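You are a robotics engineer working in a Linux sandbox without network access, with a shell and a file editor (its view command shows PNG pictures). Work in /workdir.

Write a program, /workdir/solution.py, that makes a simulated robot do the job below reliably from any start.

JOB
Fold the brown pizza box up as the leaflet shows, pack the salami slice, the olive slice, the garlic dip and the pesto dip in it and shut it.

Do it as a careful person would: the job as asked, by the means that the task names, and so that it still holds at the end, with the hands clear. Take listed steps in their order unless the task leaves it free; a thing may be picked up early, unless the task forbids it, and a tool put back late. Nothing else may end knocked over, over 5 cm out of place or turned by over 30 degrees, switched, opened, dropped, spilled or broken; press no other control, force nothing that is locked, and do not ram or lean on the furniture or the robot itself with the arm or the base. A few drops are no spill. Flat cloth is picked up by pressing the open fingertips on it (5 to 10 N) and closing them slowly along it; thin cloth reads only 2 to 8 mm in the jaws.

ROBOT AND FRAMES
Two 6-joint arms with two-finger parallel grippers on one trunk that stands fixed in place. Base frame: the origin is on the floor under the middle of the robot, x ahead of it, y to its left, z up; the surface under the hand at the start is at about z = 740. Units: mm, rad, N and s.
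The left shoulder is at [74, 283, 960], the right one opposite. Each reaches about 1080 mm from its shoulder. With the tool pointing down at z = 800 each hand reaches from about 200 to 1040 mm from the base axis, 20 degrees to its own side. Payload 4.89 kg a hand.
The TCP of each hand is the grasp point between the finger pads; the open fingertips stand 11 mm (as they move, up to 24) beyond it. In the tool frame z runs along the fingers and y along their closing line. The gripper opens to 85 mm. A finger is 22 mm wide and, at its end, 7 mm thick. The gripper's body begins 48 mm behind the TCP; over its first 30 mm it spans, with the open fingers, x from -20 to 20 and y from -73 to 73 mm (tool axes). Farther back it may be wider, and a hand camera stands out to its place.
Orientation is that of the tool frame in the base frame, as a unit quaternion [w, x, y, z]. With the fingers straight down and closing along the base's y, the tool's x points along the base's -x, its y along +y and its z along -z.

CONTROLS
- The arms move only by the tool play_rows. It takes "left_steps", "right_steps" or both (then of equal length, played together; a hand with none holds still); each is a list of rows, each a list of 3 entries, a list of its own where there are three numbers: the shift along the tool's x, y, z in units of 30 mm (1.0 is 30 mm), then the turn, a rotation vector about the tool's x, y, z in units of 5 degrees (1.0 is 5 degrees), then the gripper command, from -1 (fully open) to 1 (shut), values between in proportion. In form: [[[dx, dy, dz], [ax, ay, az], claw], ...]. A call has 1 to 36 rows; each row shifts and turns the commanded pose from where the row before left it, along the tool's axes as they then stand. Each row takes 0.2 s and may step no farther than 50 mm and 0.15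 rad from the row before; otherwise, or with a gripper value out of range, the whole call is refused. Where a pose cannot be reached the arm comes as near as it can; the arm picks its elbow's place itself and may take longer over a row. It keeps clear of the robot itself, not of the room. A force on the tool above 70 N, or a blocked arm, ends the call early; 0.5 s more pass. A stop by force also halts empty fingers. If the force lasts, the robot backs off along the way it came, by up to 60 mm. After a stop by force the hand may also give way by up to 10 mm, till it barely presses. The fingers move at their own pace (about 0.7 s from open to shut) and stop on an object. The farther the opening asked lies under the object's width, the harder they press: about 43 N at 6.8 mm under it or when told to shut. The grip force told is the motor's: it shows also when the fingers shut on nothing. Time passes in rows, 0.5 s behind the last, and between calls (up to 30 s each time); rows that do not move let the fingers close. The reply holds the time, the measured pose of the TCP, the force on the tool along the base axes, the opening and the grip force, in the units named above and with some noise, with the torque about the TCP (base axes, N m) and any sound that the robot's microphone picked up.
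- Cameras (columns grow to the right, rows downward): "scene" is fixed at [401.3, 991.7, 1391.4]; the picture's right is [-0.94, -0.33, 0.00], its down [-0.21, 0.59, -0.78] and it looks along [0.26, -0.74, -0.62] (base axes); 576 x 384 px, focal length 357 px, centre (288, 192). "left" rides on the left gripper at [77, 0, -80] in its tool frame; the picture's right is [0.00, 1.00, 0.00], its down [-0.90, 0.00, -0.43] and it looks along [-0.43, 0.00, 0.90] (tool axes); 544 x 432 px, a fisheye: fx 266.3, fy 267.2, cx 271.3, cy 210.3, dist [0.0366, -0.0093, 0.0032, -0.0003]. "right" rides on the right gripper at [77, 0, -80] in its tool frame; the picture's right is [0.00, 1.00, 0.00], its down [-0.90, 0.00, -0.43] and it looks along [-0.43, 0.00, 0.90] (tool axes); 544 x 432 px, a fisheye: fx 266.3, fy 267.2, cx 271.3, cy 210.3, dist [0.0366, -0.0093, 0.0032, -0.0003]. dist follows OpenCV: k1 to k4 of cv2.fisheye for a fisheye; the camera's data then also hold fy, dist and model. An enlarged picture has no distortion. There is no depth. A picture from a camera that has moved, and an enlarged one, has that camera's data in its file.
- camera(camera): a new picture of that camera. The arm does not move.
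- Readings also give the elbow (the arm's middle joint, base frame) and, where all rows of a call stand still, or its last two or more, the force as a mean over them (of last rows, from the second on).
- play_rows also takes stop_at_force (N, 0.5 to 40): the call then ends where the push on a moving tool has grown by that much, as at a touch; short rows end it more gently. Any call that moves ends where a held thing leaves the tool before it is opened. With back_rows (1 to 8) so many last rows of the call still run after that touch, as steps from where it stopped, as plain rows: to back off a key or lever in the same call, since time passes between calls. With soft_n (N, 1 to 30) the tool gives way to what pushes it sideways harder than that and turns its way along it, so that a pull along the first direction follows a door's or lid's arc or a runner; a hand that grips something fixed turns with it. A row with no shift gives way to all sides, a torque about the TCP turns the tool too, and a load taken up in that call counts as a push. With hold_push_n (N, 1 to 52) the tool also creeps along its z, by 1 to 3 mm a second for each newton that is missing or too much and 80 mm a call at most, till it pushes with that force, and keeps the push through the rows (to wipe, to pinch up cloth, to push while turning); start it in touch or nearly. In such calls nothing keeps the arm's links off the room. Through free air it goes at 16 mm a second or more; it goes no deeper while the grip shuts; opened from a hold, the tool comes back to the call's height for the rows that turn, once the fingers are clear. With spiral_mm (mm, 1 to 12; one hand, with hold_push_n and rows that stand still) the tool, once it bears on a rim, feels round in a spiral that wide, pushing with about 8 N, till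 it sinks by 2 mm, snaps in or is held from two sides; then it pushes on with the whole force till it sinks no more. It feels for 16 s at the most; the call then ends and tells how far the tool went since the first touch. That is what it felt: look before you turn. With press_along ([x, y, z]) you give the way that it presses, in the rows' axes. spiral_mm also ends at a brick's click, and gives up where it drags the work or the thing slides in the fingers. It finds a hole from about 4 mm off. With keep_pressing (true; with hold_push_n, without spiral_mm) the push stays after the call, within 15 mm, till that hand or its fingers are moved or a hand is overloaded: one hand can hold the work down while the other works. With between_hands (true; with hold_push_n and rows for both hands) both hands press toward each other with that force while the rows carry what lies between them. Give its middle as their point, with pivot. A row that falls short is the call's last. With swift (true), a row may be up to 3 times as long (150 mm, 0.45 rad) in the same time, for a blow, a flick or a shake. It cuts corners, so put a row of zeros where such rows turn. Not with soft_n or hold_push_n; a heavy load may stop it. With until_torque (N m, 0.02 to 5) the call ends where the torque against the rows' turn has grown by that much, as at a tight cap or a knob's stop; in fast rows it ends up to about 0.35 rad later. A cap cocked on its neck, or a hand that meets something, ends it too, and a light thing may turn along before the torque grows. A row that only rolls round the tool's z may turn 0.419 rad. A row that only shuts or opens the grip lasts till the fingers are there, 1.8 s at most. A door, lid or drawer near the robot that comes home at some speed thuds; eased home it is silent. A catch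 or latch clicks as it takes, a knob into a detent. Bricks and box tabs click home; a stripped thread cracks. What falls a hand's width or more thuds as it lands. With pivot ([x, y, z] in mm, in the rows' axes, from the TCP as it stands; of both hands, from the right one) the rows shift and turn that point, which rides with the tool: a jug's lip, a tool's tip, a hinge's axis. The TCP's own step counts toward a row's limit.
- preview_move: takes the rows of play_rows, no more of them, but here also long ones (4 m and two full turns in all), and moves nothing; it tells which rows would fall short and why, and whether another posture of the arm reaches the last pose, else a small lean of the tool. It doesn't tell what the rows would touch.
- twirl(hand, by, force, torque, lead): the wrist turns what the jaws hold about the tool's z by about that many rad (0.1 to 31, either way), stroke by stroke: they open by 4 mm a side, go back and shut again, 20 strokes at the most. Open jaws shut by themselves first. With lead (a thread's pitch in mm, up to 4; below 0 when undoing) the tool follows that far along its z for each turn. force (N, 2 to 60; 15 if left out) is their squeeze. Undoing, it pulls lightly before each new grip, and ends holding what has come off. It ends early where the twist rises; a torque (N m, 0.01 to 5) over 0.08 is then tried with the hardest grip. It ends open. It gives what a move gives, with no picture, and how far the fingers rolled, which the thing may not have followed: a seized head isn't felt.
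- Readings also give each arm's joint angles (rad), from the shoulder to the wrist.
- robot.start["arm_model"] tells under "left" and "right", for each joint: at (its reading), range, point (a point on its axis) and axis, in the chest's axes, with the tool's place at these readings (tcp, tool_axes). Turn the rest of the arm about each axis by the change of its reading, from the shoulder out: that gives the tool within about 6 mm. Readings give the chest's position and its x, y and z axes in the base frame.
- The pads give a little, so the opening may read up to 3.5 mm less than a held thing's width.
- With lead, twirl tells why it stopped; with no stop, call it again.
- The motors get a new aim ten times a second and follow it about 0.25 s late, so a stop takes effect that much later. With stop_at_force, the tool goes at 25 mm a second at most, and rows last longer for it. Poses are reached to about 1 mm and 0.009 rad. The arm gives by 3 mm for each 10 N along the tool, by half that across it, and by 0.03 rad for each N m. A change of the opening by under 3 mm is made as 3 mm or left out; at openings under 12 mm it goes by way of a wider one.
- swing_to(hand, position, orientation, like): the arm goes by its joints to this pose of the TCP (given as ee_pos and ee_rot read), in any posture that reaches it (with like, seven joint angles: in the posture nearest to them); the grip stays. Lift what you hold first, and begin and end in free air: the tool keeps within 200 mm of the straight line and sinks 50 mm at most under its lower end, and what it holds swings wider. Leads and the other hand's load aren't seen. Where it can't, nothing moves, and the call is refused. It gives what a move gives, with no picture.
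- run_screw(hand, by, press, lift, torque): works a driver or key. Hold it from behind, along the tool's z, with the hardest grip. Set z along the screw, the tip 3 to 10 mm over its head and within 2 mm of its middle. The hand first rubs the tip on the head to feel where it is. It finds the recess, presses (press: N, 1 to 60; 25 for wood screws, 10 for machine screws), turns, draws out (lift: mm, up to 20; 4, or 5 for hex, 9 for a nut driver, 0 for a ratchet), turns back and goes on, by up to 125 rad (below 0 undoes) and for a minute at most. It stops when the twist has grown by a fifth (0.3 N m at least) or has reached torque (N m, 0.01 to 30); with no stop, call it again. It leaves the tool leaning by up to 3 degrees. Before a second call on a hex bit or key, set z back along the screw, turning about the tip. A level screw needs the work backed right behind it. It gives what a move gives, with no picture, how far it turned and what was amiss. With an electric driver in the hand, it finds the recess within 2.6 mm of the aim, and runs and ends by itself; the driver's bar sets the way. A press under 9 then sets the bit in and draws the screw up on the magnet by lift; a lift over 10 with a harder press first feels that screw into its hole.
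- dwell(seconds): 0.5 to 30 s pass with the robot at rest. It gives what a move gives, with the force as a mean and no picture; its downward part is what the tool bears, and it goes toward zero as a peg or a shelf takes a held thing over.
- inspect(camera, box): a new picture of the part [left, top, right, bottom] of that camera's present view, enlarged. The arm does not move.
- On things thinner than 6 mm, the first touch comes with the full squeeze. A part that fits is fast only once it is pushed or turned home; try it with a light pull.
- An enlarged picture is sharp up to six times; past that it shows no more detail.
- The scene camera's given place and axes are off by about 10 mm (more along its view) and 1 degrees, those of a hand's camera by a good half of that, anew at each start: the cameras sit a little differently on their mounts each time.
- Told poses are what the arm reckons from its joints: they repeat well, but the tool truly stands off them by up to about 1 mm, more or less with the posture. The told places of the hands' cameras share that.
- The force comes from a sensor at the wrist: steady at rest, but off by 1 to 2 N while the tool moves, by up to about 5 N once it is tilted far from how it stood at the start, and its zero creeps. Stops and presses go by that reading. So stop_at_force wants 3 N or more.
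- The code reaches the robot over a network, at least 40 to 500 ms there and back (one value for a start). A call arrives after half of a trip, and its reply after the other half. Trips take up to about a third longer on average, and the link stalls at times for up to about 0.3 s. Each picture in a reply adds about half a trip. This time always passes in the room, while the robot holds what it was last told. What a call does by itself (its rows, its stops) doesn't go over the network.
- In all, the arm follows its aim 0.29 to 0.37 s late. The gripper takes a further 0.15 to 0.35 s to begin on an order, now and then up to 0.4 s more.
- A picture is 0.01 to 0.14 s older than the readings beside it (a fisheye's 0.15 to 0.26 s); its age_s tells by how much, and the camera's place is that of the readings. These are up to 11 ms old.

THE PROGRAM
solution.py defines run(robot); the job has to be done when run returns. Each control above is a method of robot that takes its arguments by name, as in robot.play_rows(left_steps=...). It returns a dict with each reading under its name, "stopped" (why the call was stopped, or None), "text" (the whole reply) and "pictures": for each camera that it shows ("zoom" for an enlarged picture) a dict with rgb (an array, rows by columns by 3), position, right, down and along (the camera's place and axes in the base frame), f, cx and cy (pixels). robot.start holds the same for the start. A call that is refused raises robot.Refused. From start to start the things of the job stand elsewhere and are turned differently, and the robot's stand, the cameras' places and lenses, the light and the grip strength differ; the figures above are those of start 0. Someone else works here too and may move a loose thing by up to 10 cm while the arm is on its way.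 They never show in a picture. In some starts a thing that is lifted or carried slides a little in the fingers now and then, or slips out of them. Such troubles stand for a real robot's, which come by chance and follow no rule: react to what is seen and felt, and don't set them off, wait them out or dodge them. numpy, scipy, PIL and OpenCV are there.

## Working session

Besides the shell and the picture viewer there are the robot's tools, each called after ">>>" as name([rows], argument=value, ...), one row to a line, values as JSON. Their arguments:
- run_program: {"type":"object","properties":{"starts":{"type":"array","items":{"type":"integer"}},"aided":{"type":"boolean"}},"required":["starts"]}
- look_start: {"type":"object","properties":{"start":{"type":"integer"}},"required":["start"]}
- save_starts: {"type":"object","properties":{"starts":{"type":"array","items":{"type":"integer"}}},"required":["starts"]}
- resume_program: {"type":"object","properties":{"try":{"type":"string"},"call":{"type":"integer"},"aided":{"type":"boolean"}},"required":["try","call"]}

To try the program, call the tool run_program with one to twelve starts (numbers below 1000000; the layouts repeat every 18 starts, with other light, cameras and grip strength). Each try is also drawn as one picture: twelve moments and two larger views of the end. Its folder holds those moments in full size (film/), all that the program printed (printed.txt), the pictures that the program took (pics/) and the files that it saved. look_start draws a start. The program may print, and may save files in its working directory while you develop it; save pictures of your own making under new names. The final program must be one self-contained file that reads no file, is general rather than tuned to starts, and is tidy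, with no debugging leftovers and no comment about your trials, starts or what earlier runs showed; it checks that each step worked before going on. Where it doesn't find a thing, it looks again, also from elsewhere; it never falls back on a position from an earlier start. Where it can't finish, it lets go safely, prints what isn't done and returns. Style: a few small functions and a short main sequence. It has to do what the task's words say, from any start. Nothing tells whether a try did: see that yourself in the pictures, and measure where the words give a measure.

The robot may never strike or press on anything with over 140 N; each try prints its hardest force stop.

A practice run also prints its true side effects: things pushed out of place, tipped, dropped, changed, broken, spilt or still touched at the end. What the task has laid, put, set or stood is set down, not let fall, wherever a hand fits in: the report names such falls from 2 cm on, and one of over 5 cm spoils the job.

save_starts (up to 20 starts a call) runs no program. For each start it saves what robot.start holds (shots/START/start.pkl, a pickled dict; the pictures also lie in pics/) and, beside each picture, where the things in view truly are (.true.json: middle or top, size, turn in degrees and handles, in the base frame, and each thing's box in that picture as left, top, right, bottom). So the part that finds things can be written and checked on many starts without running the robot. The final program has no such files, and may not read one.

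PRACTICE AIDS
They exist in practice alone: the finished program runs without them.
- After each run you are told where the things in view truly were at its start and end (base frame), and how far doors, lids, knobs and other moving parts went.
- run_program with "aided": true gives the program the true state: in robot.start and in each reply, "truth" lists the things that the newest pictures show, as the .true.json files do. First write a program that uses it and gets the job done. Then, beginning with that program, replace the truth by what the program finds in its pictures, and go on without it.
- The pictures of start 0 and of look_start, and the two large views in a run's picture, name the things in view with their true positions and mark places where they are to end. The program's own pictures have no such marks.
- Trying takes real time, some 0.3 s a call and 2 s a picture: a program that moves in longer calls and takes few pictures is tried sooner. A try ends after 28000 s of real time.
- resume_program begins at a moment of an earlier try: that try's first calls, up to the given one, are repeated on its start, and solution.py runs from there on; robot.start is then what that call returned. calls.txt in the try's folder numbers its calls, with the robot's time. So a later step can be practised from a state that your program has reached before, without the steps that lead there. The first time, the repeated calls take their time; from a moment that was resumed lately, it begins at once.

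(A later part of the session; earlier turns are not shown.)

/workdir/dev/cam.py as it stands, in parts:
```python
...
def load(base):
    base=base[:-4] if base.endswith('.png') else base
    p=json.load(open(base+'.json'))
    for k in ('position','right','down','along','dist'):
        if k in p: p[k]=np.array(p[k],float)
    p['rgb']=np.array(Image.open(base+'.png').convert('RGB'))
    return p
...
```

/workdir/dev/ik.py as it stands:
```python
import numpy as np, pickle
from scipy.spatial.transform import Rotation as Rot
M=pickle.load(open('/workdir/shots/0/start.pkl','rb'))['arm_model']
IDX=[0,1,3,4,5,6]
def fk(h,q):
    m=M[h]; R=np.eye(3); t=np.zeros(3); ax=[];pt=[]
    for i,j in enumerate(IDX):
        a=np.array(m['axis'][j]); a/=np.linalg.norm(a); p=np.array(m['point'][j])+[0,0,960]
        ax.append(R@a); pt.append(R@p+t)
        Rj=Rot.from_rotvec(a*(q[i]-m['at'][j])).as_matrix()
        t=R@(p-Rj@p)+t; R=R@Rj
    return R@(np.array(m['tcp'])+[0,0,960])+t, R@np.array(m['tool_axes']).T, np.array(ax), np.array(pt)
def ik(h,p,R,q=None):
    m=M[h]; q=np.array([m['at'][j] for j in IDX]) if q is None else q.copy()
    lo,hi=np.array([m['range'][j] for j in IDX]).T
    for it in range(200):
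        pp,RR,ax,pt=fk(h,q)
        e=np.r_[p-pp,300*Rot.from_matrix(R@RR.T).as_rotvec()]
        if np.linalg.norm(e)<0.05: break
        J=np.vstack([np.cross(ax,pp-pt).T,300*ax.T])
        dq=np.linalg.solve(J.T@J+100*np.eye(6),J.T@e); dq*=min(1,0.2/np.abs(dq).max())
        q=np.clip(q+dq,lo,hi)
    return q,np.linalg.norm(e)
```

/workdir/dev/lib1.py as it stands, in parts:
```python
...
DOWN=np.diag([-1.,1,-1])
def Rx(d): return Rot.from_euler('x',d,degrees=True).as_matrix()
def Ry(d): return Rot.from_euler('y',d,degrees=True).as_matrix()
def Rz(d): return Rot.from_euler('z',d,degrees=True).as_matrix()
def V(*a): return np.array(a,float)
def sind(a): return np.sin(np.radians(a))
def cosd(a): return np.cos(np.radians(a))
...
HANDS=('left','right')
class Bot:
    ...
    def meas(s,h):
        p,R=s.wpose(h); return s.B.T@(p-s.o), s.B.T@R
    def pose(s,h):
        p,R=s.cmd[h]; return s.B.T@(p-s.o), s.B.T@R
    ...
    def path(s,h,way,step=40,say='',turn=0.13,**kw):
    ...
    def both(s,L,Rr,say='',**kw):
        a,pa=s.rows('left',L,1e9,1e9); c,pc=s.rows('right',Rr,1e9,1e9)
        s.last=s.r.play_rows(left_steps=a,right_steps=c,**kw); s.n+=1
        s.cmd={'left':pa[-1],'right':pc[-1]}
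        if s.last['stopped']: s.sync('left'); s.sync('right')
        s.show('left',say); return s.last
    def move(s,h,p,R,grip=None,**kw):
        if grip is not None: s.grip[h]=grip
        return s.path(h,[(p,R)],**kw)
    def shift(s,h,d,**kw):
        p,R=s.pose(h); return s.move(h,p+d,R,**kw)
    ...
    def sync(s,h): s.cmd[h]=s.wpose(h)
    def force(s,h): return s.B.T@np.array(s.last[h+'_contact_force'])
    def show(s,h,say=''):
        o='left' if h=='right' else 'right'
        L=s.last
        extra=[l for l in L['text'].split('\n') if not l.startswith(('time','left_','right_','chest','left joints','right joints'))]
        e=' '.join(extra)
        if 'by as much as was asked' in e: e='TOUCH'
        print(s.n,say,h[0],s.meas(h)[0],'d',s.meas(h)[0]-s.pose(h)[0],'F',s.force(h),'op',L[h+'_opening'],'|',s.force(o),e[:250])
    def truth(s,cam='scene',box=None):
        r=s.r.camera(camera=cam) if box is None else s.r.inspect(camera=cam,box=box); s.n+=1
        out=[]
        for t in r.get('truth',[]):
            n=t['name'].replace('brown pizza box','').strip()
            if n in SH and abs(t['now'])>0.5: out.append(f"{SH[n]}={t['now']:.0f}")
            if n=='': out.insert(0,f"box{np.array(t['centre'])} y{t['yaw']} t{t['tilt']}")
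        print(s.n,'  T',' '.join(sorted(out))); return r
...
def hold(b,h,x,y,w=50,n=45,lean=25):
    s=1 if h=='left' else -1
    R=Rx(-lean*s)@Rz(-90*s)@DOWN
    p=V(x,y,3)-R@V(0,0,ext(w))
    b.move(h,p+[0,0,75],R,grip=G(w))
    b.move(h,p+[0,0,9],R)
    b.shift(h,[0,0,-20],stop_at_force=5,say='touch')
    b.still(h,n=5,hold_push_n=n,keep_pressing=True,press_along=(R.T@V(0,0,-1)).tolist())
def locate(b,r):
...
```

View /workdir/start0/pics/000_scene.png

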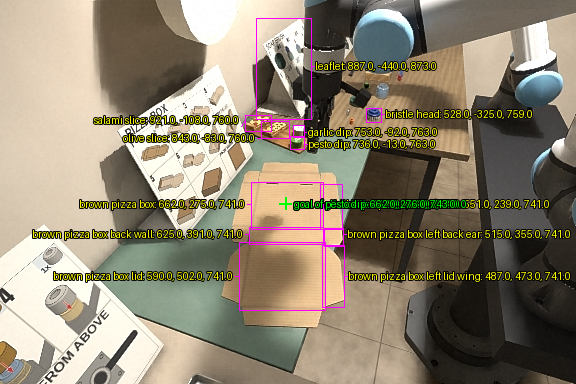

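```bash
cd /workdir; ls runs runs/014* pics; cat runs/014*/printed.txt | tail -30; python3 -c "
import pickle
M=pickle.load(open('shots/0/start.pkl','rb'))['arm_model']
for h in M: 
    print(h)
    for k,v in M[h].items(): print('  ',k,v)
"; python3 -c "
import json
T=json.load(open('shots/0/pics/000_left.true.json'))
for t in (T if isinstance(T,list) else T['things']): print(t)
"
```

```text
pics:

runs:
002_start3
003_start3
004_start3
005_start3
006_start3
007_start3
008_start3
009_start3
010_start3
011_start3
012_start3
013_start3
014_start12

runs/014_start12:
calls.txt
film
film.png
pics
printed.txt
solution.py
1  l [ 30.2 204.3 106.5] d [ 0.2  0.1 -0.5] F [-0.1 -0.5 -0.3] op 0.0 | [ 0.3 -0.4  0.2] 
2  l [ 30.4 204.3  37.2] d [0.4 0.1 0.2] F [ 0.2 -0.7  0.3] op 0.0 | [ 0.4 -0.7  0.5] 
3 touch l [ 30.3 204.5  27.9] d [0. 0. 0.] F [ 0.2 -0.8  1.2] op 0.0 | [ 0.5 -0.3  0.6] TOUCH
4  r [ -96.6 -198.2  130.8] d [0. 0. 0.] F [0. 0. 0.] op 0.0 | [ 0.2 -0.7  0.2] right hand out of reach, approached as far as the arm can: row 15 (row 15: joint 3 at its end (1 is at the shoulder); short by 23.0 mm and 0.105 rad)
5  r [ -96.  -197.4  126.6] d [0. 0. 0.] F [ 0.1 -0.4 -0.3] op 0.0 | [-0.1 -0.3  0.1] right hand out of reach, approached as far as the arm can: row 1 (row 1: joint 3 at its end (1 is at the shoulder); short by 27.0 mm and 0.087 rad)
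6 touch r [ -96.  -197.5  107.4] d [-0.1 -0.1  0.8] F [ 0.3 -0.1  0.1] op 0.0 | [ 0.1 -0.4  0.5] 
Traceback (most recent call last):
  File "solution.py", line 140, in run
    drag(b,(775,250),0)
    ~~~~^^^^^^^^^^^^^^^
  File "solution.py", line 118, in drag
    b.both(ways['left'],ways['right'],say='drag')
    ~~~~~~^^^^^^^^^^^^^^^^^^^^^^^^^^^^^^^^^^^^^^^
  File "solution.py", line 50, in both
    s.last=s.r.play_rows(left_steps=a,right_steps=c,**kw); s.n+=1
           ~~~~~~~~~~~~~^^^^^^^^^^^^^^^^^^^^^^^^^^^^^^^^^
Refused: row 1 steps farther than a row can; nothing moved
left
   at [-0.10228, 0.07976, 0.0, 1.85232, 1.93278, 1.57045, -0.10036]
   range [[-2.96706, 2.96706], [-1.65806, 1.95477], [0.0, 0.0], [0.03491, 2.86234], [-1.15192, 4.76475], [-2.96706, 2.96706], [-3.05433, 3.05433]]
   point [[60.0, 420.0, 0.0], [74.1, 282.7, 0.0], [74.1, 282.7, 0.0], [94.4, 416.5, 423.7], [459.2, 454.0, 285.1], [472.1, 327.6, 285.1], [571.7, 337.8, 185.2]]
   axis [[0.0, 0.0, -1.0], [-0.1022, 0.9948, 0.0], [0.0, 0.0, 0.0], [-0.1022, 0.9948, 0.0], [0.1022, -0.9948, 0.0], [0.9948, 0.1022, 0.0008], [-0.0009, 0.0003, 1.0]]
   slides [False, False, False, False, False, False, False]
   tcp [571.8, 337.8, 43.2]
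   tool_axes [[-1.0, -0.002, -0.0009], [-0.002, 1.0, -0.0003], [0.0009, -0.0003, -1.0]]
right
   at [0.05288, 0.47089, 0.0, 1.38823, 1.85912, 1.5708, 0.05288]
   range [[-2.96706, 2.96706], [-1.65806, 1.95477], [0.0, 0.0], [0.03491, 2.86234], [-1.15192, 4.76475], [-2.96706, 2.96706], [-3.05433, 3.05433]]
   point [[60.0, -420.0, 0.0], [52.7, -282.2, 0.0], [52.7, -282.2, 0.0], [252.2, -402.8, 378.7], [627.5, -383.0, 267.3], [620.8, -256.2, 267.3], [720.7, -250.9, 167.3]]
   axis [[0.0, 0.0, 1.0], [-0.0528, 0.9986, 0.0], [0.0, 0.0, 0.0], [-0.0528, 0.9986, 0.0], [0.0528, -0.9986, 0.0], [-0.9986, -0.0528, 0.0], [0.0, 0.0, -1.0]]
   slides [False, False, False, False, False, False, False]
   tcp [720.6, -250.9, 25.2]
   tool_axes [[-1.0, 0.0001, 0.0], [0.0001, 1.0, 0.0], [0.0, 0.0, -1.0]]
{'name': 'brown pizza box', 'centre': [662.0, 275.0, 741.0], 'size': [183.0, 193.0, 3.0], 'yaw': 18.0, 'tilt': 0, 'foot_top_z': [740.0, 743.0], 'box': [151, 134, 311, 278]}
{'name': 'salami slice', 'centre': [921.0, -108.0, 760.0], 'size': [100.0, 50.0, 21.0], 'yaw': 73.0, 'tilt': 0, 'foot_top_z': [750.0, 771.0], 'box': [62, 303, 102, 329]}
{'name': 'brown pizza box inside', 'top': [662.0, 276.0, 743.0], 'size': [156.0, 156.0], 'yaw': 18.0}
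{'name': 'olive slice', 'centre': [843.0, -83.0, 760.0], 'size': [100.0, 50.0, 21.0], 'yaw': 73.0, 'tilt': 0, 'foot_top_z': [750.0, 771.0], 'box': [55, 277, 99, 314]}
{'name': 'garlic dip', 'centre': [753.0, -92.0, 763.0], 'size': [44.0, 44.0, 27.0], 'yaw': 73.0, 'tilt': 0, 'foot_top_z': [750.0, 777.0], 'box': [43, 250, 67, 276]}
{'name': 'pesto dip', 'centre': [736.0, -13.0, 763.0], 'size': [44.0, 44.0, 27.0], 'yaw': 73.0, 'tilt': 0, 'foot_top_z': [750.0, 777.0], 'box': [67, 244, 94, 273]}
{'name': 'pump piston', 'centre': [698.0, -280.0, 754.0], 'size': [19.0, 19.0, 28.0], 'yaw': -90.0, 'tilt': 0, 'foot_top_z': [740.0, 768.0], 'box': [-6, 225, 6, 238]}
{'name': 'pump spring', 'centre': [628.0, -325.0, 753.0], 'size': [14.0, 14.0, 26.0], 'yaw': -90.0, 'tilt': 0, 'foot_top_z': [740.0, 766.0], 'box': [-25, 199, -14, 209]}
{'name': 'soap valve', 'centre': [598.0, -255.0, 752.0], 'size': [15.0, 15.0, 25.0], 'yaw': -90.0, 'tilt': 0, 'foot_top_z': [740.0, 765.0], 'box': [-15, 185, -4, 194]}
{'name': 'brown pizza box left back ear', 'centre': [515.0, 355.0, 741.0], 'handles': [[518.0, 378.0, 741.0]], 'moves': 'turns', 'axis': [0.95, 0.3, 0.0], 'pivot': [522.0, 328.0, 741.0], 'now': 0.0, 'shut_open': [90.0, 0.0], 'box': [260, 91, 314, 134]}
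{'name': 'brown pizza box back wall', 'centre': [625.0, 391.0, 741.0], 'moves': 'turns', 'axis': [0.95, 0.3, 0.0], 'pivot': [633.0, 367.0, 741.0], 'now': -0.0, 'shut_open': [90.0, 0.0], 'box': [275, 122, 341, 248]}
{'name': 'brown pizza box left side', 'centre': [551.0, 239.0, 741.0], 'moves': 'turns', 'axis': [-0.3, 0.95, 0.0], 'pivot': [575.0, 247.0, 741.0], 'now': 0.0, 'shut_open': [90.0, 0.0], 'box': [136, 99, 273, 180]}
{'name': 'leaflet', 'centre': [887.0, -440.0, 873.0], 'size': [420.0, 193.0, 265.0], 'yaw': -90.0, 'tilt': 0, 'foot_top_z': [740.0, 1005.0], 'box': [-40, 252, 96, 439]}
{'name': 'brown pizza box left lid wing', 'centre': [487.0, 473.0, 741.0], 'handles': [[470.0, 479.0, 741.0]], 'moves': 'turns', 'axis': [-0.3, 0.95, 0.0], 'pivot': [507.0, 475.0, 741.0], 'now': 0.0, 'shut_open': [90.0, 0.0], 'box': [313, 57, 435, 134]}
{'name': 'bristle head', 'centre': [528.0, -325.0, 759.0], 'size': [54.0, 54.0, 38.0], 'yaw': -90.0, 'tilt': 0, 'foot_top_z': [740.0, 778.0], 'box': [-41, 146, -20, 177]}
{'name': 'brown pizza box lid', 'centre': [590.0, 502.0, 741.0], 'moves': 'turns', 'axis': [0.95, 0.3, 0.0], 'pivot': [618.0, 414.0, 741.0], 'now': 0.0, 'shut_open': [90.0, 0.0], 'box': [311, 82, 445, 238]}
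```

```bash
cd /workdir; cat > dev/exp15.py <<'EOF'
def side(b,s,Y=15):
    RR=Ry(4*s)@Rz(-90)@DOWN
    off=Ry(4*s)@V(42.5*s,0,-11)
    def tip(a,r): return V(s*(91.5+r*cosd(a)),Y,r*sind(a))-off
    b.move('left',tip(0,53)+[0,0,70],RR,grip=-1)
    b.move('left',tip(0,53)+[0,0,7],RR)
    b.shift('left',[0,0,-9],stop_at_force=3,say='touch')
    z=b.pose('left')[0][2]-1.5
    way=[(V(tip(0,r)[0],Y,z),RR) for r in (49,46,43,42.5)]
    way+=[(tip(a,np.interp(a,[0,30,60,90],[42.5,42.5,42,40])),RR) for a in (3,7,12,18,25,32,40,50,60,70,80,90)]
    b.path('left',way,say='up')
    def over(a0,a1,a2,wait=0):
        b.path('left',[(tip(a,40),RR) for a in np.linspace(a0,a1,8)],say=f'arc{a1}')
        b.truth('right')
        while wait>0: b.last=b.r.dwell(seconds=min(30,wait)); b.show('left'); wait-=30
        b.path('left',[(tip(a,40),RR) for a in np.linspace(a1,a2,8)],say='back')
        b.truth('right')
    return over
def drag(b,to,yaw):
    Rs={'left':Rz(-90)@DOWN,'right':Rz(10)@Ry(-20)@DOWN}
    P={'left':V(-30,200,3),'right':V(-110,-120,3)}
    for h in HANDS:
        P[h]=P[h]-Rs[h]@V(0,0,24.4)
        b.move(h,P[h]+[0,0,80],Rs[h],grip=1); b.move(h,P[h]+[0,0,10],Rs[h])
        b.shift(h,[0,0,-20],stop_at_force=3,say='touch')
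    P={h:b.pose(h)[0]-[0,0,2.5] for h in HANDS}
    d=b.B.T@(V(*to,740)-b.o); a=yaw-np.degrees(np.arctan2(b.B[1,0],b.B[0,0]))
    ways={h:[(Rz(a*t)@P[h]+d*t,Rz(a*t)@Rs[h]) for t in np.linspace(0,1,14)] for h in HANDS}
    b.both(ways['left'][:7],ways['right'][:7],say='drag')
    b.both(ways['left'][7:],ways['right'][7:],say='drag')
    b.both(*[[(ways[h][-1][0]+[0,0,z],ways[h][-1][1]) for z in (10,40,80)] for h in HANDS],say='up')
def run(robot):
    T=[t for t in robot.start['truth'] if t['name']=='brown pizza box'][0]
    b=Bot(robot,[*T['centre'][:2],740],T['yaw'])
    if T['yaw']>20:
        drag(b,(775,250),0)
        b.move('left',[0,60,200],DOWN); locate(b,b.truth('left'))
        return
    b.move('left',[0,60,200],DOWN); locate(b,b.truth('left'))
    hold(b,'right',0,-35,w=30)
    over=side(b,1)
    over(90,90,25)
    over(25,90,25,30)
    over(25,125,45)
    over(45,125,45)
    over(45,125,45,10)
    over(45,125,55,30)
    over(55,125,60,120)
    b.last=robot.dwell(seconds=30); b.truth('right')
    b.last=robot.dwell(seconds=30); b.truth('right')
EOF
cat dev/lib1.py dev/exp15.py > solution.py
```

```text
(no output)
```

>>> run_program(starts=[12,3], aided=true)

```text
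start 12: the program ran to its end; ended at 20 s after 11 calls; force stops 0; side effects: none; picture: runs/015_start12/film.png
truly, at the start (base frame, mm): brown pizza box middle [814.0, 304.0, 741.0], turned 33.0 degrees; salami slice middle [791.0, -80.0, 760.0], turned -78.0 degrees; brown pizza box inside top [813.0, 306.0, 743.0], turned 33.0 degrees; olive slice middle [871.0, -64.0, 760.0], turned -78.0 degrees; garlic dip middle [946.0, -13.0, 763.0], turned -78.0 degrees; pesto dip middle [999.0, -74.0, 763.0], turned -78.0 degrees; brown pizza box left lid wing middle [593.0, 449.0, 741.0], turned to 0.0 degrees (shut 90.0, open 0.0); bristle head middle [678.0, -325.0, 759.0], turned -90.0 degrees; soap valve middle [748.0, -255.0, 752.0], turned -90.0 degrees; brown pizza box left back ear middle [651.0, 343.0, 741.0], turned to 0.0 degrees (shut 90.0, open 0.0); pump spring middle [778.0, -325.0, 753.0], turned -90.0 degrees; brown pizza box lid middle [685.0, 504.0, 741.0], turned to -0.0 degrees (shut 90.0, open 0.0); brown pizza box back wall middle [748.0, 407.0, 741.0], turned to -0.0 degrees (shut 90.0, open 0.0); pump piston middle [848.0, -280.0, 754.0], turned -90.0 degrees; brown pizza box left side middle [716.0, 241.0, 741.0], turned to 0.0 degrees (shut 90.0, open 0.0); brown pizza box lid flap middle [624.0, 598.0, 741.0], turned to 0.0 degrees (shut 90.0, open 0.0)
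truly, at the end (base frame, mm): brown pizza box middle [829.0, 282.0, 742.0], turned 23.0 degrees; salami slice middle [791.0, -80.0, 760.0], turned -78.0 degrees; brown pizza box inside top [828.0, 284.0, 743.0], turned 23.0 degrees; olive slice middle [871.0, -64.0, 760.0], turned -78.0 degrees; garlic dip middle [946.0, -13.0, 763.0], turned -78.0 degrees; pesto dip middle [999.0, -74.0, 763.0], turned -78.0 degrees; brown pizza box left front ear middle [769.0, 124.0, 742.0], turned to 0.0 degrees (shut 90.0, open 0.0); brown pizza box left side middle [722.0, 237.0, 742.0], turned to 0.0 degrees (shut 90.0, open 0.0); brown pizza box back wall middle [782.0, 394.0, 742.0], turned to -0.0 degrees (shut 90.0, open 0.0); brown pizza box left back ear middle [675.0, 348.0, 742.0], turned to 0.0 degrees (shut 90.0, open 0.0); brown pizza box right back ear middle [889.0, 439.0, 742.0], turned to 0.0 degrees (shut 90.0, open 0.0); brown pizza box front wall middle [877.0, 170.0, 742.0], turned to 0.0 degrees (shut 90.0, open 0.0); brown pizza box lid middle [736.0, 501.0, 741.0], turned to 0.0 degrees (shut 90.0, open 0.0); brown pizza box wall top middle [888.0, 144.0, 742.0], turned to 0.0 degrees (shut 90.0, open 0.0); brown pizza box right side middle [937.0, 327.0, 742.0], turned to 0.0 degrees (shut 90.0, open 0.0); brown pizza box inner wall middle [898.0, 118.0, 742.0], turned to 0.0 degrees (shut 90.0, open 0.0)
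truly, parts that move: brown pizza box left lid wing turns from 90 (shut) to 0 (open) degrees: 0 at the start, 0 to 0.1 on the way, 0.1 at the end; brown pizza box left back ear turns from 90 (shut) to 0 (open) degrees: 0 at the start, 0 to 0 on the way, 0 at the end; brown pizza box lid turns from 90 (shut) to 0 (open) degrees: -0 at the start, -0 to -0 on the way, 0 at the end; brown pizza box back wall turns from 90 (shut) to 0 (open) degrees: -0 at the start, -0 to -0 on the way, -0 at the end; brown pizza box left side turns from 90 (shut) to 0 (open) degrees: 0 at the start, 0 to 0 on the way, 0 at the end; brown pizza box lid flap turns from 90 (shut) to 0 (open) degrees: 0 at the start, 0 to 0 on the way, 0 at the end; brown pizza box right lid wing turns from 90 (shut) to 0 (open) degrees: 0 at the start, 0 to 0.1 on the way, 0.1 at the end; brown pizza box right back ear turns from 90 (shut) to 0 (open) degrees: 0 at the start, 0 to 0 on the way, 0 at the end
1  l [-30.1 200.3 107.6] d [-0.1  0.3  0.2] F [ 0.  -0.4 -0.2] op 0.0 | [ 0.2 -0.  -0.1] 
2  l [-30.1 200.1  37.8] d [-0.1  0.1  0.4] F [ 0.9 -0.2  0.4] op 0.0 | [0. 0. 0.] 
3 touch l [-29.7 200.2  26.4] d [0. 0. 0.] F [-0.1 -0.4  1.8] op 0.0 | [ 0.3 -0.3  0. ] TOUCH
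4  r [-118.8 -120.8  105.3] d [-0.5  0.6 -0.6] F [ 1.1 -0.6  0.8] op 0.0 | [ 0.  -0.5  1. ] 
5  r [-118.5 -120.9   35.5] d [-0.2  0.6 -0.4] F [ 1.1 -0.3  0.9] op 0.0 | [ 0.2 -0.1  0.6] 
6 touch r [-118.1 -121.    29.4] d [0. 0. 0.] F [1.2 0.3 1.4] op 0.0 | [ 0.4 -0.3  0.4] TOUCH
7 drag l [ -5.1 190.5  26.5] d [-0.3  0.7  2.6] F [-1.9  0.7  5.5] op 0.0 | [ 1.4 -0.6  0.8] 
8 drag l [ 22.  160.3  26.4] d [-0.1  0.3  2.5] F [-1.2  1.8  5.2] op 0.0 | [ 1.9 -1.   1.5] 
9 up l [ 21.4 160.2 103.9] d [-0.6  0.2  0. ] F [-0.1  0.2 -0.4] op 0.0 | [ 1.1 -0.2  0.4] 
10  l [  0.3  59.9 200.7] d [ 0.3 -0.1  0.7] F [ 0.   0.2 -0.5] op 0.0 | [ 1.1 -0.6  0.4] 
11   T box[829. 282. 742.] y23.0 t0
   at [829.1 282.2 740. ] 23.0

start 3: the program ran to its end; ended at 313 s after 49 calls; force stops 0; side effects: pizza box is still touched; picture: runs/015_start3/film.png
truly, at the start (base frame, mm): brown pizza box middle [716.0, 199.0, 741.0], turned 0.0 degrees; salami slice middle [623.0, -218.0, 760.0], turned -64.0 degrees; brown pizza box inside top [716.0, 200.0, 743.0], turned 0.0 degrees; olive slice middle [696.0, -182.0, 760.0], turned -64.0 degrees; garlic dip middle [755.0, -113.0, 763.0], turned -64.0 degrees; pesto dip middle [822.0, -158.0, 763.0], turned -64.0 degrees; soap valve middle [648.0, -355.0, 752.0], turned -90.0 degrees; bristle head middle [578.0, -425.0, 759.0], turned -90.0 degrees; pump spring middle [678.0, -425.0, 753.0], turned -90.0 degrees; brown pizza box left side middle [599.0, 198.0, 741.0], turned to 0.0 degrees (shut 90.0, open 0.0); pump piston middle [748.0, -380.0, 754.0], turned -90.0 degrees; brown pizza box left front ear middle [600.0, 76.0, 741.0], turned to -0.0 degrees (shut 90.0, open 0.0); brown pizza box left back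 ear middle [599.0, 320.0, 741.0], turned to 0.0 degrees (shut 90.0, open 0.0); brown pizza box front wall middle [716.0, 77.0, 741.0], turned to -0.0 degrees (shut 90.0, open 0.0); serving board middle [712.0, -174.0, 745.0], turned -64.0 degrees; brown pizza box back wall middle [716.0, 320.0, 741.0], turned to -0.0 degrees (shut 90.0, open 0.0)
truly, at the end (base frame, mm): brown pizza box middle [718.0, 200.0, 741.0], turned 1.0 degrees; salami slice middle [623.0, -218.0, 760.0], turned -64.0 degrees; brown pizza box inside top [718.0, 202.0, 743.0], turned 1.0 degrees; olive slice middle [696.0, -182.0, 760.0], turned -64.0 degrees; garlic dip middle [755.0, -113.0, 763.0], turned -64.0 degrees; pesto dip middle [822.0, -158.0, 763.0], turned -64.0 degrees; brown pizza box right side middle [816.0, 201.0, 766.0], turned to 74.2 degrees (shut 90.0, open 0.0); brown pizza box front wall middle [719.0, 78.0, 742.0], turned to 0.1 degrees (shut 90.0, open 0.0); brown pizza box wall top middle [719.0, 50.0, 742.0], turned to -0.0 degrees (shut 90.0, open 0.0); brown pizza box right back ear middle [814.0, 322.0, 766.0], turned to 0.0 degrees (shut 90.0, open 0.0); brown pizza box right front ear middle [817.0, 79.0, 766.0], turned to 0.0 degrees (shut 90.0, open 0.0); brown pizza box left side middle [601.0, 199.0, 742.0], turned to 0.1 degrees (shut 90.0, open 0.0); brown pizza box inner wall middle [720.0, 22.0, 742.0], turned to -0.0 degrees (shut 90.0, open 0.0); brown pizza box back wall middle [716.0, 322.0, 741.0], turned to 0.0 degrees (shut 90.0, open 0.0); brown pizza box left front ear middle [603.0, 76.0, 742.0], turned to 0.0 degrees (shut 90.0, open 0.0); leaflet middle [971.0, 132.0, 885.0], turned -89.0 degrees
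truly, parts that move: brown pizza box left side turns from 90 (shut) to 0 (open) degrees: 0 at the start, 0 to 0.1 on the way, 0.1 at the end; brown pizza box left front ear turns from 90 (shut) to 0 (open) degrees: -0 at the start, -0 to -0 on the way, 0 at the end; brown pizza box left back ear turns from 90 (shut) to 0 (open) degrees: 0 at the start, 0 to 0.1 on the way, 0.1 at the end; brown pizza box front wall turns from 90 (shut) to 0 (open) degrees: -0 at the start, -0 to 0.1 on the way, 0.1 at the end; brown pizza box back wall turns from 90 (shut) to 0 (open) degrees: -0 at the start, -0 to 0.1 on the way, 0 at the end; brown pizza box right side turns from 90 (shut) to 0 (open) degrees: 0 at the start, 0 to 125.4 on the way, 74.2 at the end; brown pizza box right back ear turns from 90 (shut) to 0 (open) degrees: 0 at the start, 0 to 0 on the way, 0 at the end; brown pizza box lid turns from 90 (shut) to 0 (open) degrees: 0 at the start, 0 to 0 on the way, 0 at the end
8 9.8] op 86.1 | [-6.8 -2.5 44.9] 
12   T RS=89 box[716. 199. 741.] y0.0 t0
13 back l [87.  14.6 31.1] d [ 0.9 -0.4  0.3] F [-0.2  0.4 -0.1] op 85.0 | [-7.3 -2.6 45.4] 
14   T RS=47 box[716. 199. 741.] y0.0 t0
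15 arc90 l [51.6 15.  53.5] d [ 1.7 -0.  -0.4] F [ 3.8  1.8 -0.7] op 85.0 | [-6.5 -2.4 44.9] 
16   T RS=89 box[716. 199. 741.] y0.0 t0
16  l [51.1 15.1 53.4] d [ 1.2  0.1 -0.5] F [ 3.4  1.6 -0.3] op 85.0 | [-5.8 -2.  44.8] 
17 back l [86.2 14.6 30.9] d [ 0.1 -0.4  0.1] F [ 0.2 -0.  -0.1] op 85.0 | [-5.9 -2.1 45. ] 
18   T RS=52 box[716. 199. 741.] y0.0 t0
19 arc125 l [28.  14.9 47.6] d [ 1.1 -0.1  0.9] F [4.9 0.9 0.8] op 85.0 | [-5.5 -2.  44.7] 
20   T RS=124 box[716. 199. 741.] y0.0 t0
21 back l [78.4 14.9 41.8] d [ 0.2 -0.1 -0.4] F [-0.6  0.3 -0.1] op 85.0 | [-5.6 -1.8 44.8] 
22   T RS=63 box[716. 199. 741.] y0.0 t0
23 arc125 l [28.4 14.7 47.7] d [ 1.5 -0.3  1. ] F [3.6 1.3 1.1] op 85.0 | [-5.3 -1.6 44.6] 
24   T RS=124 box[716. 199. 741.] y0.0 t0
25 back l [78.6 14.8 41.8] d [ 0.4 -0.2 -0.4] F [-0.2  0.   0.3] op 85.0 | [-6.  -1.8 45. ] 
26   T RS=67 box[716. 199. 741.] y0.0 t0
27 arc125 l [28.2 14.9 47.2] d [ 1.3 -0.1  0.5] F [3.9 0.1 0.7] op 85.0 | [-5.1 -1.6 44.5] 
28   T RS=124 box[716. 199. 741.] y0.0 t0
28  l [28.1 15.  47.2] d [ 1.2 -0.   0.5] F [3.7 0.6 0.9] op 85.0 | [-5.1 -1.6 44.6] 
29 back l [78.6 15.  42. ] d [ 0.4 -0.  -0.2] F [0.  0.2 0.1] op 85.0 | [-5.2 -1.3 44.5] 
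30   T RS=74 box[716. 199. 741.] y0.0 t0
31 arc125 l [28.1 14.8 47.2] d [ 1.2 -0.2  0.5] F [ 3.7 -0.   1.1] op 85.0 | [-4.6 -1.3 44.4] 
32   T RS=125 box[717. 199. 741.] y0.0 t0
32  l [28.1 14.9 47.2] d [ 1.2 -0.1  0.5] F [3.3 0.2 1.2] op 85.0 | [-3.7 -1.9 44.2] 
33 back l [73.4 14.7 46.5] d [ 0.6 -0.3 -0.2] F [-0.1 -0.2 -0.1] op 85.0 | [-3.9 -1.9 44.1] 
34   T RS=74 box[717. 199. 741.] y0.0 t0
35 arc125 l [27.9 14.8 47.2] d [ 1.  -0.2  0.5] F [3.5 0.2 1.3] op 85.0 | [-3.5 -1.9 44. ] 
36   T RS=125 box[717. 199. 741.] y0.0 t0
36  l [27.9 14.9 47.2] d [ 1.  -0.1  0.5] F [3.6 0.6 1.5] op 85.0 | [-3.8 -1.4 44.1] 
36  l [27.9 15.  47.2] d [ 1.  -0.   0.5] F [3.5 0.8 1.5] op 85.0 | [-3.8 -1.1 44. ] 
36  l [27.9 15.1 47.2] d [1.  0.1 0.5] F [3.6 1.2 1.5] op 85.0 | [-3.7 -1.1 44.1] 
36  l [27.9 15.1 47.2] d [1.  0.1 0.5] F [3.4 1.  1.7] op 85.0 | [-3.4 -0.9 44.2] 
37 back l [70.6 14.8 48.3] d [ 0.7 -0.2 -0.3] F [-0.4  0.3 -0.1] op 85.0 | [-3.9 -0.8 44.4] 
38   T RS=74 box[717. 200. 741.] y1.0 t0
39   T RS=74 box[717. 200. 741.] y1.0 t0
40   T RS=74 box[718. 200. 741.] y1.0 t0
```

```bash
cd /workdir
cat dev/cam.py; python3 - <<'EOF'
import json,numpy as np,glob
for s in range(18):
    T={}
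    for f in glob.glob(f'/workdir/shots/{s}/pics/*.true.json'):
        J=json.load(open(f))
        for t in (J if isinstance(J,list) else J['things']): T.setdefault(t['name'],t) if t['name']!='leaflet' else T.setdefault('leaflet%d'%t['size'][2],t)
    b=T['brown pizza box']; out=f"s{s} box {b['centre'][:2]} {b['yaw']}"
    if 'soap valve' in T: out+=f" edge {T['soap valve']['centre'][0]-98:.0f}"
    if 'serving board' in T:
        t=T['serving board']; a=np.radians(t['yaw']); c=np.array(t['centre'][:2]); u=np.array([np.cos(a),np.sin(a)]); v=np.array([-u[1],u[0]])
        P=np.array([c+u*i*t['size'][0]/2+v*j*t['size'][1]/2 for i in(-1,1) for j in (-1,1)])
        out+=f" board {c} {t['yaw']} top corner {P[P[:,1].argmax()].round()}"
    for k in ('salami slice','olive slice','garlic dip','pesto dip'):
        if k in T: out+=f" {k[:3]} {T[k]['centre'][0]:.0f},{T[k]['centre'][1]:.0f}"
    out+=f" yaw {T['salami slice']['yaw']}" if 'salami slice' in T else ''
    for k in T:
        if k.startswith('leaflet29'): out+=f" leaf {T[k]['centre'][:2]} {T[k]['yaw']}"
    print(out)
EOF
```

```text
import numpy as np, cv2, json
from PIL import Image
def load(base):
    base=base[:-4] if base.endswith('.png') else base
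    p=json.load(open(base+'.json'))
    for k in ('position','right','down','along','dist'):
        if k in p: p[k]=np.array(p[k],float)
    p['rgb']=np.array(Image.open(base+'.png').convert('RGB'))
    return p
def proj(pic,P):
    d=np.asarray(P,float)-pic['position']
    x,y,z=d@pic['right'],d@pic['down'],d@pic['along']
    if pic.get('model')=='fisheye':
        r=np.hypot(x,y)+1e-9; th=np.arctan2(r,z); k=pic['dist']
        t=th*(1+k[0]*th**2+k[1]*th**4+k[2]*th**6+k[3]*th**8)
        return np.stack([pic['cx']+pic['f']*t*x/r,pic['cy']+pic['fy']*t*y/r],-1)
    return np.stack([pic['cx']+pic['f']*x/z,pic['cy']+pic['f']*y/z],-1)
def plan(pic,o,u,v,nu,nv):
    U,V=np.meshgrid(np.arange(nu),np.arange(nv))
    P=np.asarray(o)+U[...,None]*np.asarray(u)+V[...,None]*np.asarray(v)
    m=proj(pic,P).astype(np.float32)
    return cv2.remap(pic['rgb'],m[...,0],m[...,1],cv2.INTER_CUBIC)
s0 box [662.0, 275.0] 18.0 edge 500 sal 921,-108 oli 843,-83 gar 753,-92 pes 736,-13 yaw 73.0
s1 box [809.0, 128.0] 2.0 edge 650 sal 739,-165 oli 821,-174 gar 907,-148 pes 939,-222 yaw -96.0
s2 box [755.0, 115.0] -9.0 edge 600 sal 907,-225 oli 826,-219 gar 740,-247 pes 705,-175 yaw 86.0
s3 box [716.0, 199.0] 0.0 edge 550 board [ 712. -174.] -64.0 top corner [806. -59.] sal 623,-218 oli 696,-182 gar 755,-113 pes 822,-158 yaw -64.0
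s4 box [730.0, 234.0] -3.0 edge 550 board [736. -84.] 98.0 top corner [861.  -4.] sal 834,-69 oli 753,-81 gar 676,-128 pes 627,-64 yaw 98.0
s5 box [804.0, 150.0] -6.0 edge 650 board [ 855. -195.] 77.0 top corner [ 737. -104.] sal 952,-218 oli 873,-199 gar 784,-215 pes 760,-138 yaw 77.0
s6 box [700.0, 134.0] 22.0 sal 847,-232 oli 767,-212 gar 678,-225 pes 656,-148 yaw 76.0
s7 box [743.0, 178.0] -4.0 edge 600 board [ 812. -191.] 70.0 top corner [706. -87.] sal 906,-225 oli 829,-197 gar 739,-202 pes 725,-123 yaw 70.0
s8 box [774.0, 219.0] 11.0 edge 600 sal 838,-121 oli 920,-119 gar 1002,-83 pes 1044,-152 yaw -89.0
s9 box [826.0, 96.0] -9.0 edge 650 sal 723,-188 oli 805,-184 gar 886,-145 pes 929,-213 yaw -87.0
s10 box [634.0, 182.0] 9.0 edge 500 sal 797,-111 oli 719,-137 gar 652,-197 pes 592,-144 yaw 109.0 leaf [907.0, 246.0] -88.0
s11 box [745.0, 134.0] 14.0 edge 600 sal 934,-213 oli 854,-195 gar 766,-212 pes 741,-135 yaw 78.0
s12 box [814.0, 304.0] 33.0 edge 650 sal 791,-80 oli 871,-64 gar 946,-13 pes 999,-74 yaw -78.0
s13 box [695.0, 210.0] 14.0 edge 550 sal 739,-192 oli 812,-153 gar 868,-83 pes 936,-126 yaw -62.0
s14 box [681.0, 118.0] 3.0 edge 550 sal 756,-167 oli 749,-249 gar 776,-335 pes 703,-368 yaw 175.0
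s15 box [813.0, 68.0] 19.0 edge 650 sal 1025,-189 oli 950,-223 gar 889,-289 pes 823,-242 yaw 114.0
s16 box [747.0, 289.0] 4.0 edge 550 board [798. -59.] -100.0 top corner [676.  26.] sal 700,-42 oli 781,-56 gar 869,-36 pes 896,-112 yaw -100.0
s17 box [636.0, 145.0] -10.0 edge 500 board [ 713. -200.] -75.0 top corner [ 827. -105.] sal 616,-226 oli 696,-205 gar 767,-150 pes 824,-207 yaw -75.0
```

```bash
cd /workdir; cat > dev/reach.py <<'EOF'
import sys; sys.path.insert(0,'/workdir/dev')
from ik import *
exec(open('/workdir/dev/lib1.py').read())
def chk(name,h,p,R,places=((755,290),(755,130),(605,280),(605,150))):
    out=[]
    for o in places:
        q,e=ik(h,V(*o,740)+p,R); out.append(f"{e:5.1f} el{q[2]:.2f} w{q[4]:.2f},{q[5]:.2f}")
    print(f"{name:22s}",' | '.join(out))
if __name__=='__main__':
    chk('holdR',"right",V(0,-45,25),Rx(25)@Rz(90)@DOWN)
    chk('holdR back',"right",V(0,20,25),Rx(25)@Rz(90)@DOWN)
    chk('holdR diag',"right",V(0,20,25),Rz(-30)@Rx(25)@Rz(90)@DOWN)
    chk('holdL',"left",V(0,-20,25),Rx(-25)@Rz(-90)@DOWN)
    chk('far side',"left",V(102,15,11),Ry(4)@Rz(-90)@DOWN)
    chk('R front edge',"right",V(0,-165,11),Rx(4)@DOWN)
    chk('R roll',"right",V(0,-96,50),DOWN)
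    chk('R roll up',"right",V(0,-96,120),DOWN)
    chk('R roll lean',"right",V(0,-96,70),Rx(45)@DOWN)
    chk('R roll lean-',"right",V(0,-96,70),Rx(-15)@DOWN)
    chk('R far ear',"right",V(110,-140,45),DOWN)
    chk('R far ear lean',"right",V(110,-140,45),Ry(20)@DOWN)
    chk('R far ear lean',"right",V(110,-140,45),Ry(-20)@DOWN)
    chk('L far ear',"left",V(110,-140,45),DOWN)
    chk('L far wing fork',"left",V(116,96,225),DOWN)
    chk('L far wing fork hi',"left",V(116,96,300),DOWN)
    for g in (20,30,45):
        chk(f'L far die {g}',"left",V(120,96,225),Ry(g)@DOWN)
        chk(f'L far die {g} flip',"left",V(120,96,225),Ry(g)@Rz(-180)@DOWN)
        chk(f'L near die {g}',"left",V(-120,96,225),Ry(-g)@DOWN)
EOF
python3 dev/reach.py
```

```text
holdR                    0.0 el0.55 w1.20,-1.00 |   0.0 el1.12 w1.16,-1.18 |   0.0 el1.23 w1.22,-0.90 |   0.0 el1.57 w1.18,-1.07
holdR back             101.4 el0.03 w1.21,-0.93 |   0.0 el0.94 w1.18,-1.10 |   0.0 el1.00 w1.24,-0.84 |   0.0 el1.41 w1.20,-0.98
holdR diag               0.0 el0.31 w1.40,-0.38 |   0.0 el1.09 w1.34,-0.53 |   0.0 el1.09 w1.44,-0.28 |   0.0 el1.50 w1.39,-0.41
holdL                    0.0 el1.55 w1.14,-1.71 |   0.0 el1.44 w1.14,-1.46 |   0.0 el2.03 w1.14,-1.73 |   0.0 el1.94 w1.14,-1.46
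far side                 0.0 el1.02 w1.57,-1.59 |   0.0 el0.82 w1.56,-1.40 |   0.0 el1.62 w1.57,-1.58 |   0.0 el1.49 w1.56,-1.39
R front edge             0.0 el0.73 w1.51,0.50 |   0.0 el1.20 w1.50,0.32 |   0.0 el1.34 w1.51,0.58 |   0.0 el1.65 w1.51,0.42
R roll                  56.4 el0.03 w1.57,0.58 |   0.0 el0.97 w1.57,0.42 |   0.0 el1.06 w1.57,0.67 |   0.0 el1.44 w1.57,0.53
R roll up              135.6 el0.03 w1.57,0.58 |   0.0 el0.91 w1.57,0.42 |   0.0 el1.00 w1.57,0.67 |   0.0 el1.40 w1.57,0.53
R roll lean              0.0 el0.98 w0.86,0.54 |   0.0 el1.34 w0.81,0.29 |   0.0 el1.52 w0.89,0.63 |   0.0 el1.79 w0.83,0.40
R roll lean-           410.6 el0.03 w1.78,0.64 |   0.0 el0.74 w1.80,0.50 |   0.0 el0.76 w1.77,0.75 |   0.0 el1.26 w1.79,0.62
R far ear              418.4 el0.03 w1.57,0.48 |   0.0 el0.45 w1.57,0.32 |   0.0 el0.79 w1.57,0.55 |   0.0 el1.20 w1.57,0.41
R far ear lean         912.3 el0.03 w1.18,0.49 | 882.9 el0.03 w1.34,0.36 |  99.7 el0.03 w1.40,0.48 |   0.0 el0.79 w1.45,0.35
R far ear lean           0.0 el0.13 w1.74,0.50 |   0.0 el0.96 w1.69,0.33 |   0.0 el1.11 w1.77,0.58 |   0.0 el1.46 w1.72,0.43
L far ear                0.0 el0.87 w1.57,0.17 |   0.0 el0.34 w1.57,0.34 |   0.0 el1.48 w1.57,0.21 |   0.0 el1.24 w1.57,0.39
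L far wing fork          0.0 el0.86 w1.57,-0.12 |   0.0 el0.72 w1.57,0.07 |   0.0 el1.49 w1.57,-0.14 |   0.0 el1.41 w1.57,0.06
L far wing fork hi       0.0 el0.67 w1.57,-0.12 |   0.0 el0.50 w1.57,0.07 |   0.0 el1.36 w1.57,-0.14 |   0.0 el1.28 w1.57,0.06
L far die 20           255.6 el0.03 w1.61,-0.11 | 860.3 el0.03 w1.53,0.15 |   0.0 el1.10 w1.61,-0.11 |   0.0 el1.02 w1.55,0.05
L far die 20 flip      254.4 el0.03 w1.61,3.03 | 865.4 el0.03 w1.08,3.05 |   0.0 el1.10 w1.61,3.03 |  41.1 el1.02 w1.55,3.05
L near die 20            0.0 el2.04 w1.50,-0.19 |   0.0 el1.94 w1.61,0.11 |   0.0 el2.39 w1.48,-0.26 |   0.0 el2.31 w1.61,0.11
L far die 30           803.3 el0.03 w1.68,0.00 | 809.6 el0.03 w1.51,0.14 |   0.0 el0.89 w1.63,-0.10 |   0.0 el0.78 w1.55,0.04
L far die 30 flip      806.7 el0.03 w1.51,3.05 | 813.4 el0.03 w1.14,3.05 |   0.0 el0.89 w1.63,3.04 |  39.3 el0.79 w1.55,3.05
L near die 30            0.0 el2.16 w1.46,-0.19 |   0.0 el2.06 w1.64,0.11 |   0.0 el2.52 w1.42,-0.27 |   0.0 el2.42 w1.63,0.11
L far die 45           726.6 el0.03 w1.70,0.03 | 733.6 el0.03 w1.48,0.12 |   0.0 el0.47 w1.65,-0.08 |   0.0 el0.24 w1.54,0.03
L far die 45 flip      731.6 el0.03 w1.48,3.05 | 737.3 el0.03 w1.17,3.05 |   3.2 el0.47 w1.65,3.05 |  36.3 el0.24 w1.54,3.05
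L near die 45            0.0 el2.32 w1.39,-0.18 |   0.0 el2.20 w1.67,0.10 |   0.0 el2.70 w1.31,-0.27 |   0.0 el2.57 w1.68,0.11
```

```bash
cd /workdir
python3 - <<'EOF'
s=open('/workdir/dev/lib1.py').read()
s=s[:s.index('def drag(')]
s=s.replace("""print(s.n,say,h[0],s.meas(h)[0],'d',s.meas(h)[0]-s.pose(h)[0],'F',s.force(h),'op',L[h+'_opening'],'|',s.force(o),e[:250])""",
"""f=lambda v:'('+' '.join(f'{x:.1f}' for x in v)+')'
        if say or e: print(s.n,say,h[0],f(s.meas(h)[0]),'d',f(s.meas(h)[0]-s.pose(h)[0]),'F',f(s.force(h)),'op',L[h+'_opening'],'|',f(s.force(o)),e[:200])""")
s+='''
def wait(b,t,h='left'):
    b.last=b.r.dwell(seconds=t); b.n+=1; b.show(h,'dwell')
def release(b,h,up=110):
    b.sync(h); b.shift(h,[0,0,40],say='release'); b.sync(h); b.shift(h,[0,0,up-40])
def park(b,h):
    s=1 if h=='left' else -1
    p,R=b.pose(h); b.path(h,[(V(p[0],p[1],max(p[2],170)),R),(V(-80,230*s,200),R)])
def drag(b,to,yaw):
    Rs={'left':Rz(-90)@DOWN,'right':Rz(10)@Ry(-25)@DOWN}
    P={'left':V(-30,200,3),'right':V(-60,-130,3)}
    for h in HANDS:
        P[h]=P[h]-Rs[h]@V(0,0,24.4)
        b.move(h,P[h]+[0,0,80],Rs[h],grip=1); b.move(h,P[h]+[0,0,10],Rs[h])
        b.shift(h,[0,0,-20],stop_at_force=4,say='touch')
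    P={h:b.pose(h)[0]-[0,0,4] for h in HANDS}
    d=b.B.T@(V(*to,740)-b.o); a=yaw-np.degrees(np.arctan2(b.B[1,0],b.B[0,0]))
    ways={h:[(Rz(a*t)@P[h]+d*t,Rz(a*t)@Rs[h]) for t in np.r_[0,0,np.linspace(0,1,14)]] for h in HANDS}
    b.both(ways['left'],ways['right'],say='drag')
    b.both(*[[(ways[h][-1][0]+[0,0,z],ways[h][-1][1]) for z in (10,40,80,120)] for h in HANDS],say='up')
def side(b,s,Y=15):
    RR=Ry(4*s)@Rz(-90)@DOWN
    off=Ry(4*s)@V(42.5*s,0,-11)
    def tip(a,r): return V(s*(91.5+r*cosd(a)),Y,r*sind(a))-off
    b.move('left',tip(0,53)+[0,0,80],RR,grip=-1)
    b.move('left',tip(0,53)+[0,0,7],RR)
    b.shift('left',[0,0,-9],stop_at_force=3,say='touch')
    z=b.pose('left')[0][2]-1.5
    way=[(V(tip(0,r)[0],Y,z),RR) for r in (49,46,43,42.5)]
    way+=[(tip(a,np.interp(a,[0,30,60,90],[42.5,42.5,42,40])),RR) for a in (3,7,12,18,25,32,40,50,60,70,80,90,100,110,120,127)]
    b.path('left',way,say='up')
    wait(b,12)
    b.path('left',[(tip(a,41),RR) for a in (110,90,70,55)]+[(tip(55,41)+[0,0,60],RR)],say='off')
def ear(b,h,sx,sy,R,top=140,z=22,r=42):
    hinge=V(sx*94,sy*93.3,0)
    def at(a):
        n=V(sx*cosd(a),sy*sind(a),0); c=hinge+r*V(-sx*sind(a),sy*cosd(a),0)
        rad=abs(n@R[:,0])*11+abs(n@R[:,1])*10+1.5
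        return c+n*rad+[0,0,z]-R@V(0,0,24.4)
    b.move(h,at(-25)+[0,0,80],R,grip=1); b.move(h,at(-25),R)
    b.path(h,[(at(a),R) for a in np.arange(-10,top+1,10)],say='ear')
    b.truth('left' if h=='right' else 'right')
    wait(b,10,h)
    b.path(h,[(at(a),R) for a in np.arange(top-15,55,-15)]+[(at(60)+[0,0,70],R)])
def lift_end(b,h,sy,edge,R0,X=0,pre=3,end=90):
    """edge-lift of a plate hinged at Y=sy*96.5"""
    r0=edge-96.5
    def pose(a,r,t):
        R=Rx(-sy*t)@R0
        return V(X,sy*(96.5+r*cosd(a)),r*sind(a))-Rx(-sy*t)@V(0,42.5*sy,-11),R
    p,R=pose(0,r0+5,4)
    b.move(h,p+[0,0,80],R,grip=-1); b.move(h,p+[0,0,7],R)
    b.shift(h,[0,0,-9],stop_at_force=3,say='touch')
    z=b.pose(h)[0][2]-1.5
    way=[(V(X,pose(0,r0+d,4)[0][1],z),R) for d in (1,-1,-pre)]
    A=np.degrees(np.array([2,5,10,16,24])/r0); A=np.r_[A,np.linspace(A[-1],end,12)[1:]]
    way+=[pose(a,r0-np.interp(a,[0,35,90],[pre,pre,12]),np.interp(a,[30,90],[4,12])) for a in A]
    b.path(h,way,say='lift')
    return pose
'''
open('/workdir/dev/lib2.py','w').write(s)
EOF
cat > dev/exp.py <<'EOF'
def run(robot):
    T=[t for t in robot.start['truth'] if t['name']=='brown pizza box'][0]
    b=Bot(robot,[*T['centre'][:2],740],T['yaw'])
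    drag(b,(755,225),0)
    b.move('left',[0,30,220],Rz(-33)@DOWN); locate(b,b.truth('left'))
    hold(b,'right',0,-35,w=30)
    side(b,1); locate(b,b.truth('right'))
    side(b,-1); locate(b,b.truth('right'))
    release(b,'right'); park(b,'right')
    hold(b,'left',0,50,w=50); locate(b,b.truth('right'))
    print('CHECK',b.n)
    ear(b,'right',-1,-1,DOWN); b.truth('left')
    ear(b,'right',1,-1,Ry(-15)@DOWN); locate(b,b.truth('right'))
    print('CHECK',b.n)
    pose=lift_end(b,'right',-1,200.5,DOWN); b.truth('left'); b.truth('scene')
    b.path('right',[pose(a,92,12) for a in (80,65,50,35)]); b.shift('right',[0,-20,60]); b.truth('right'); b.truth('scene')
EOF
cat dev/lib2.py dev/exp.py > solution.py
```

```text
(no output)
```

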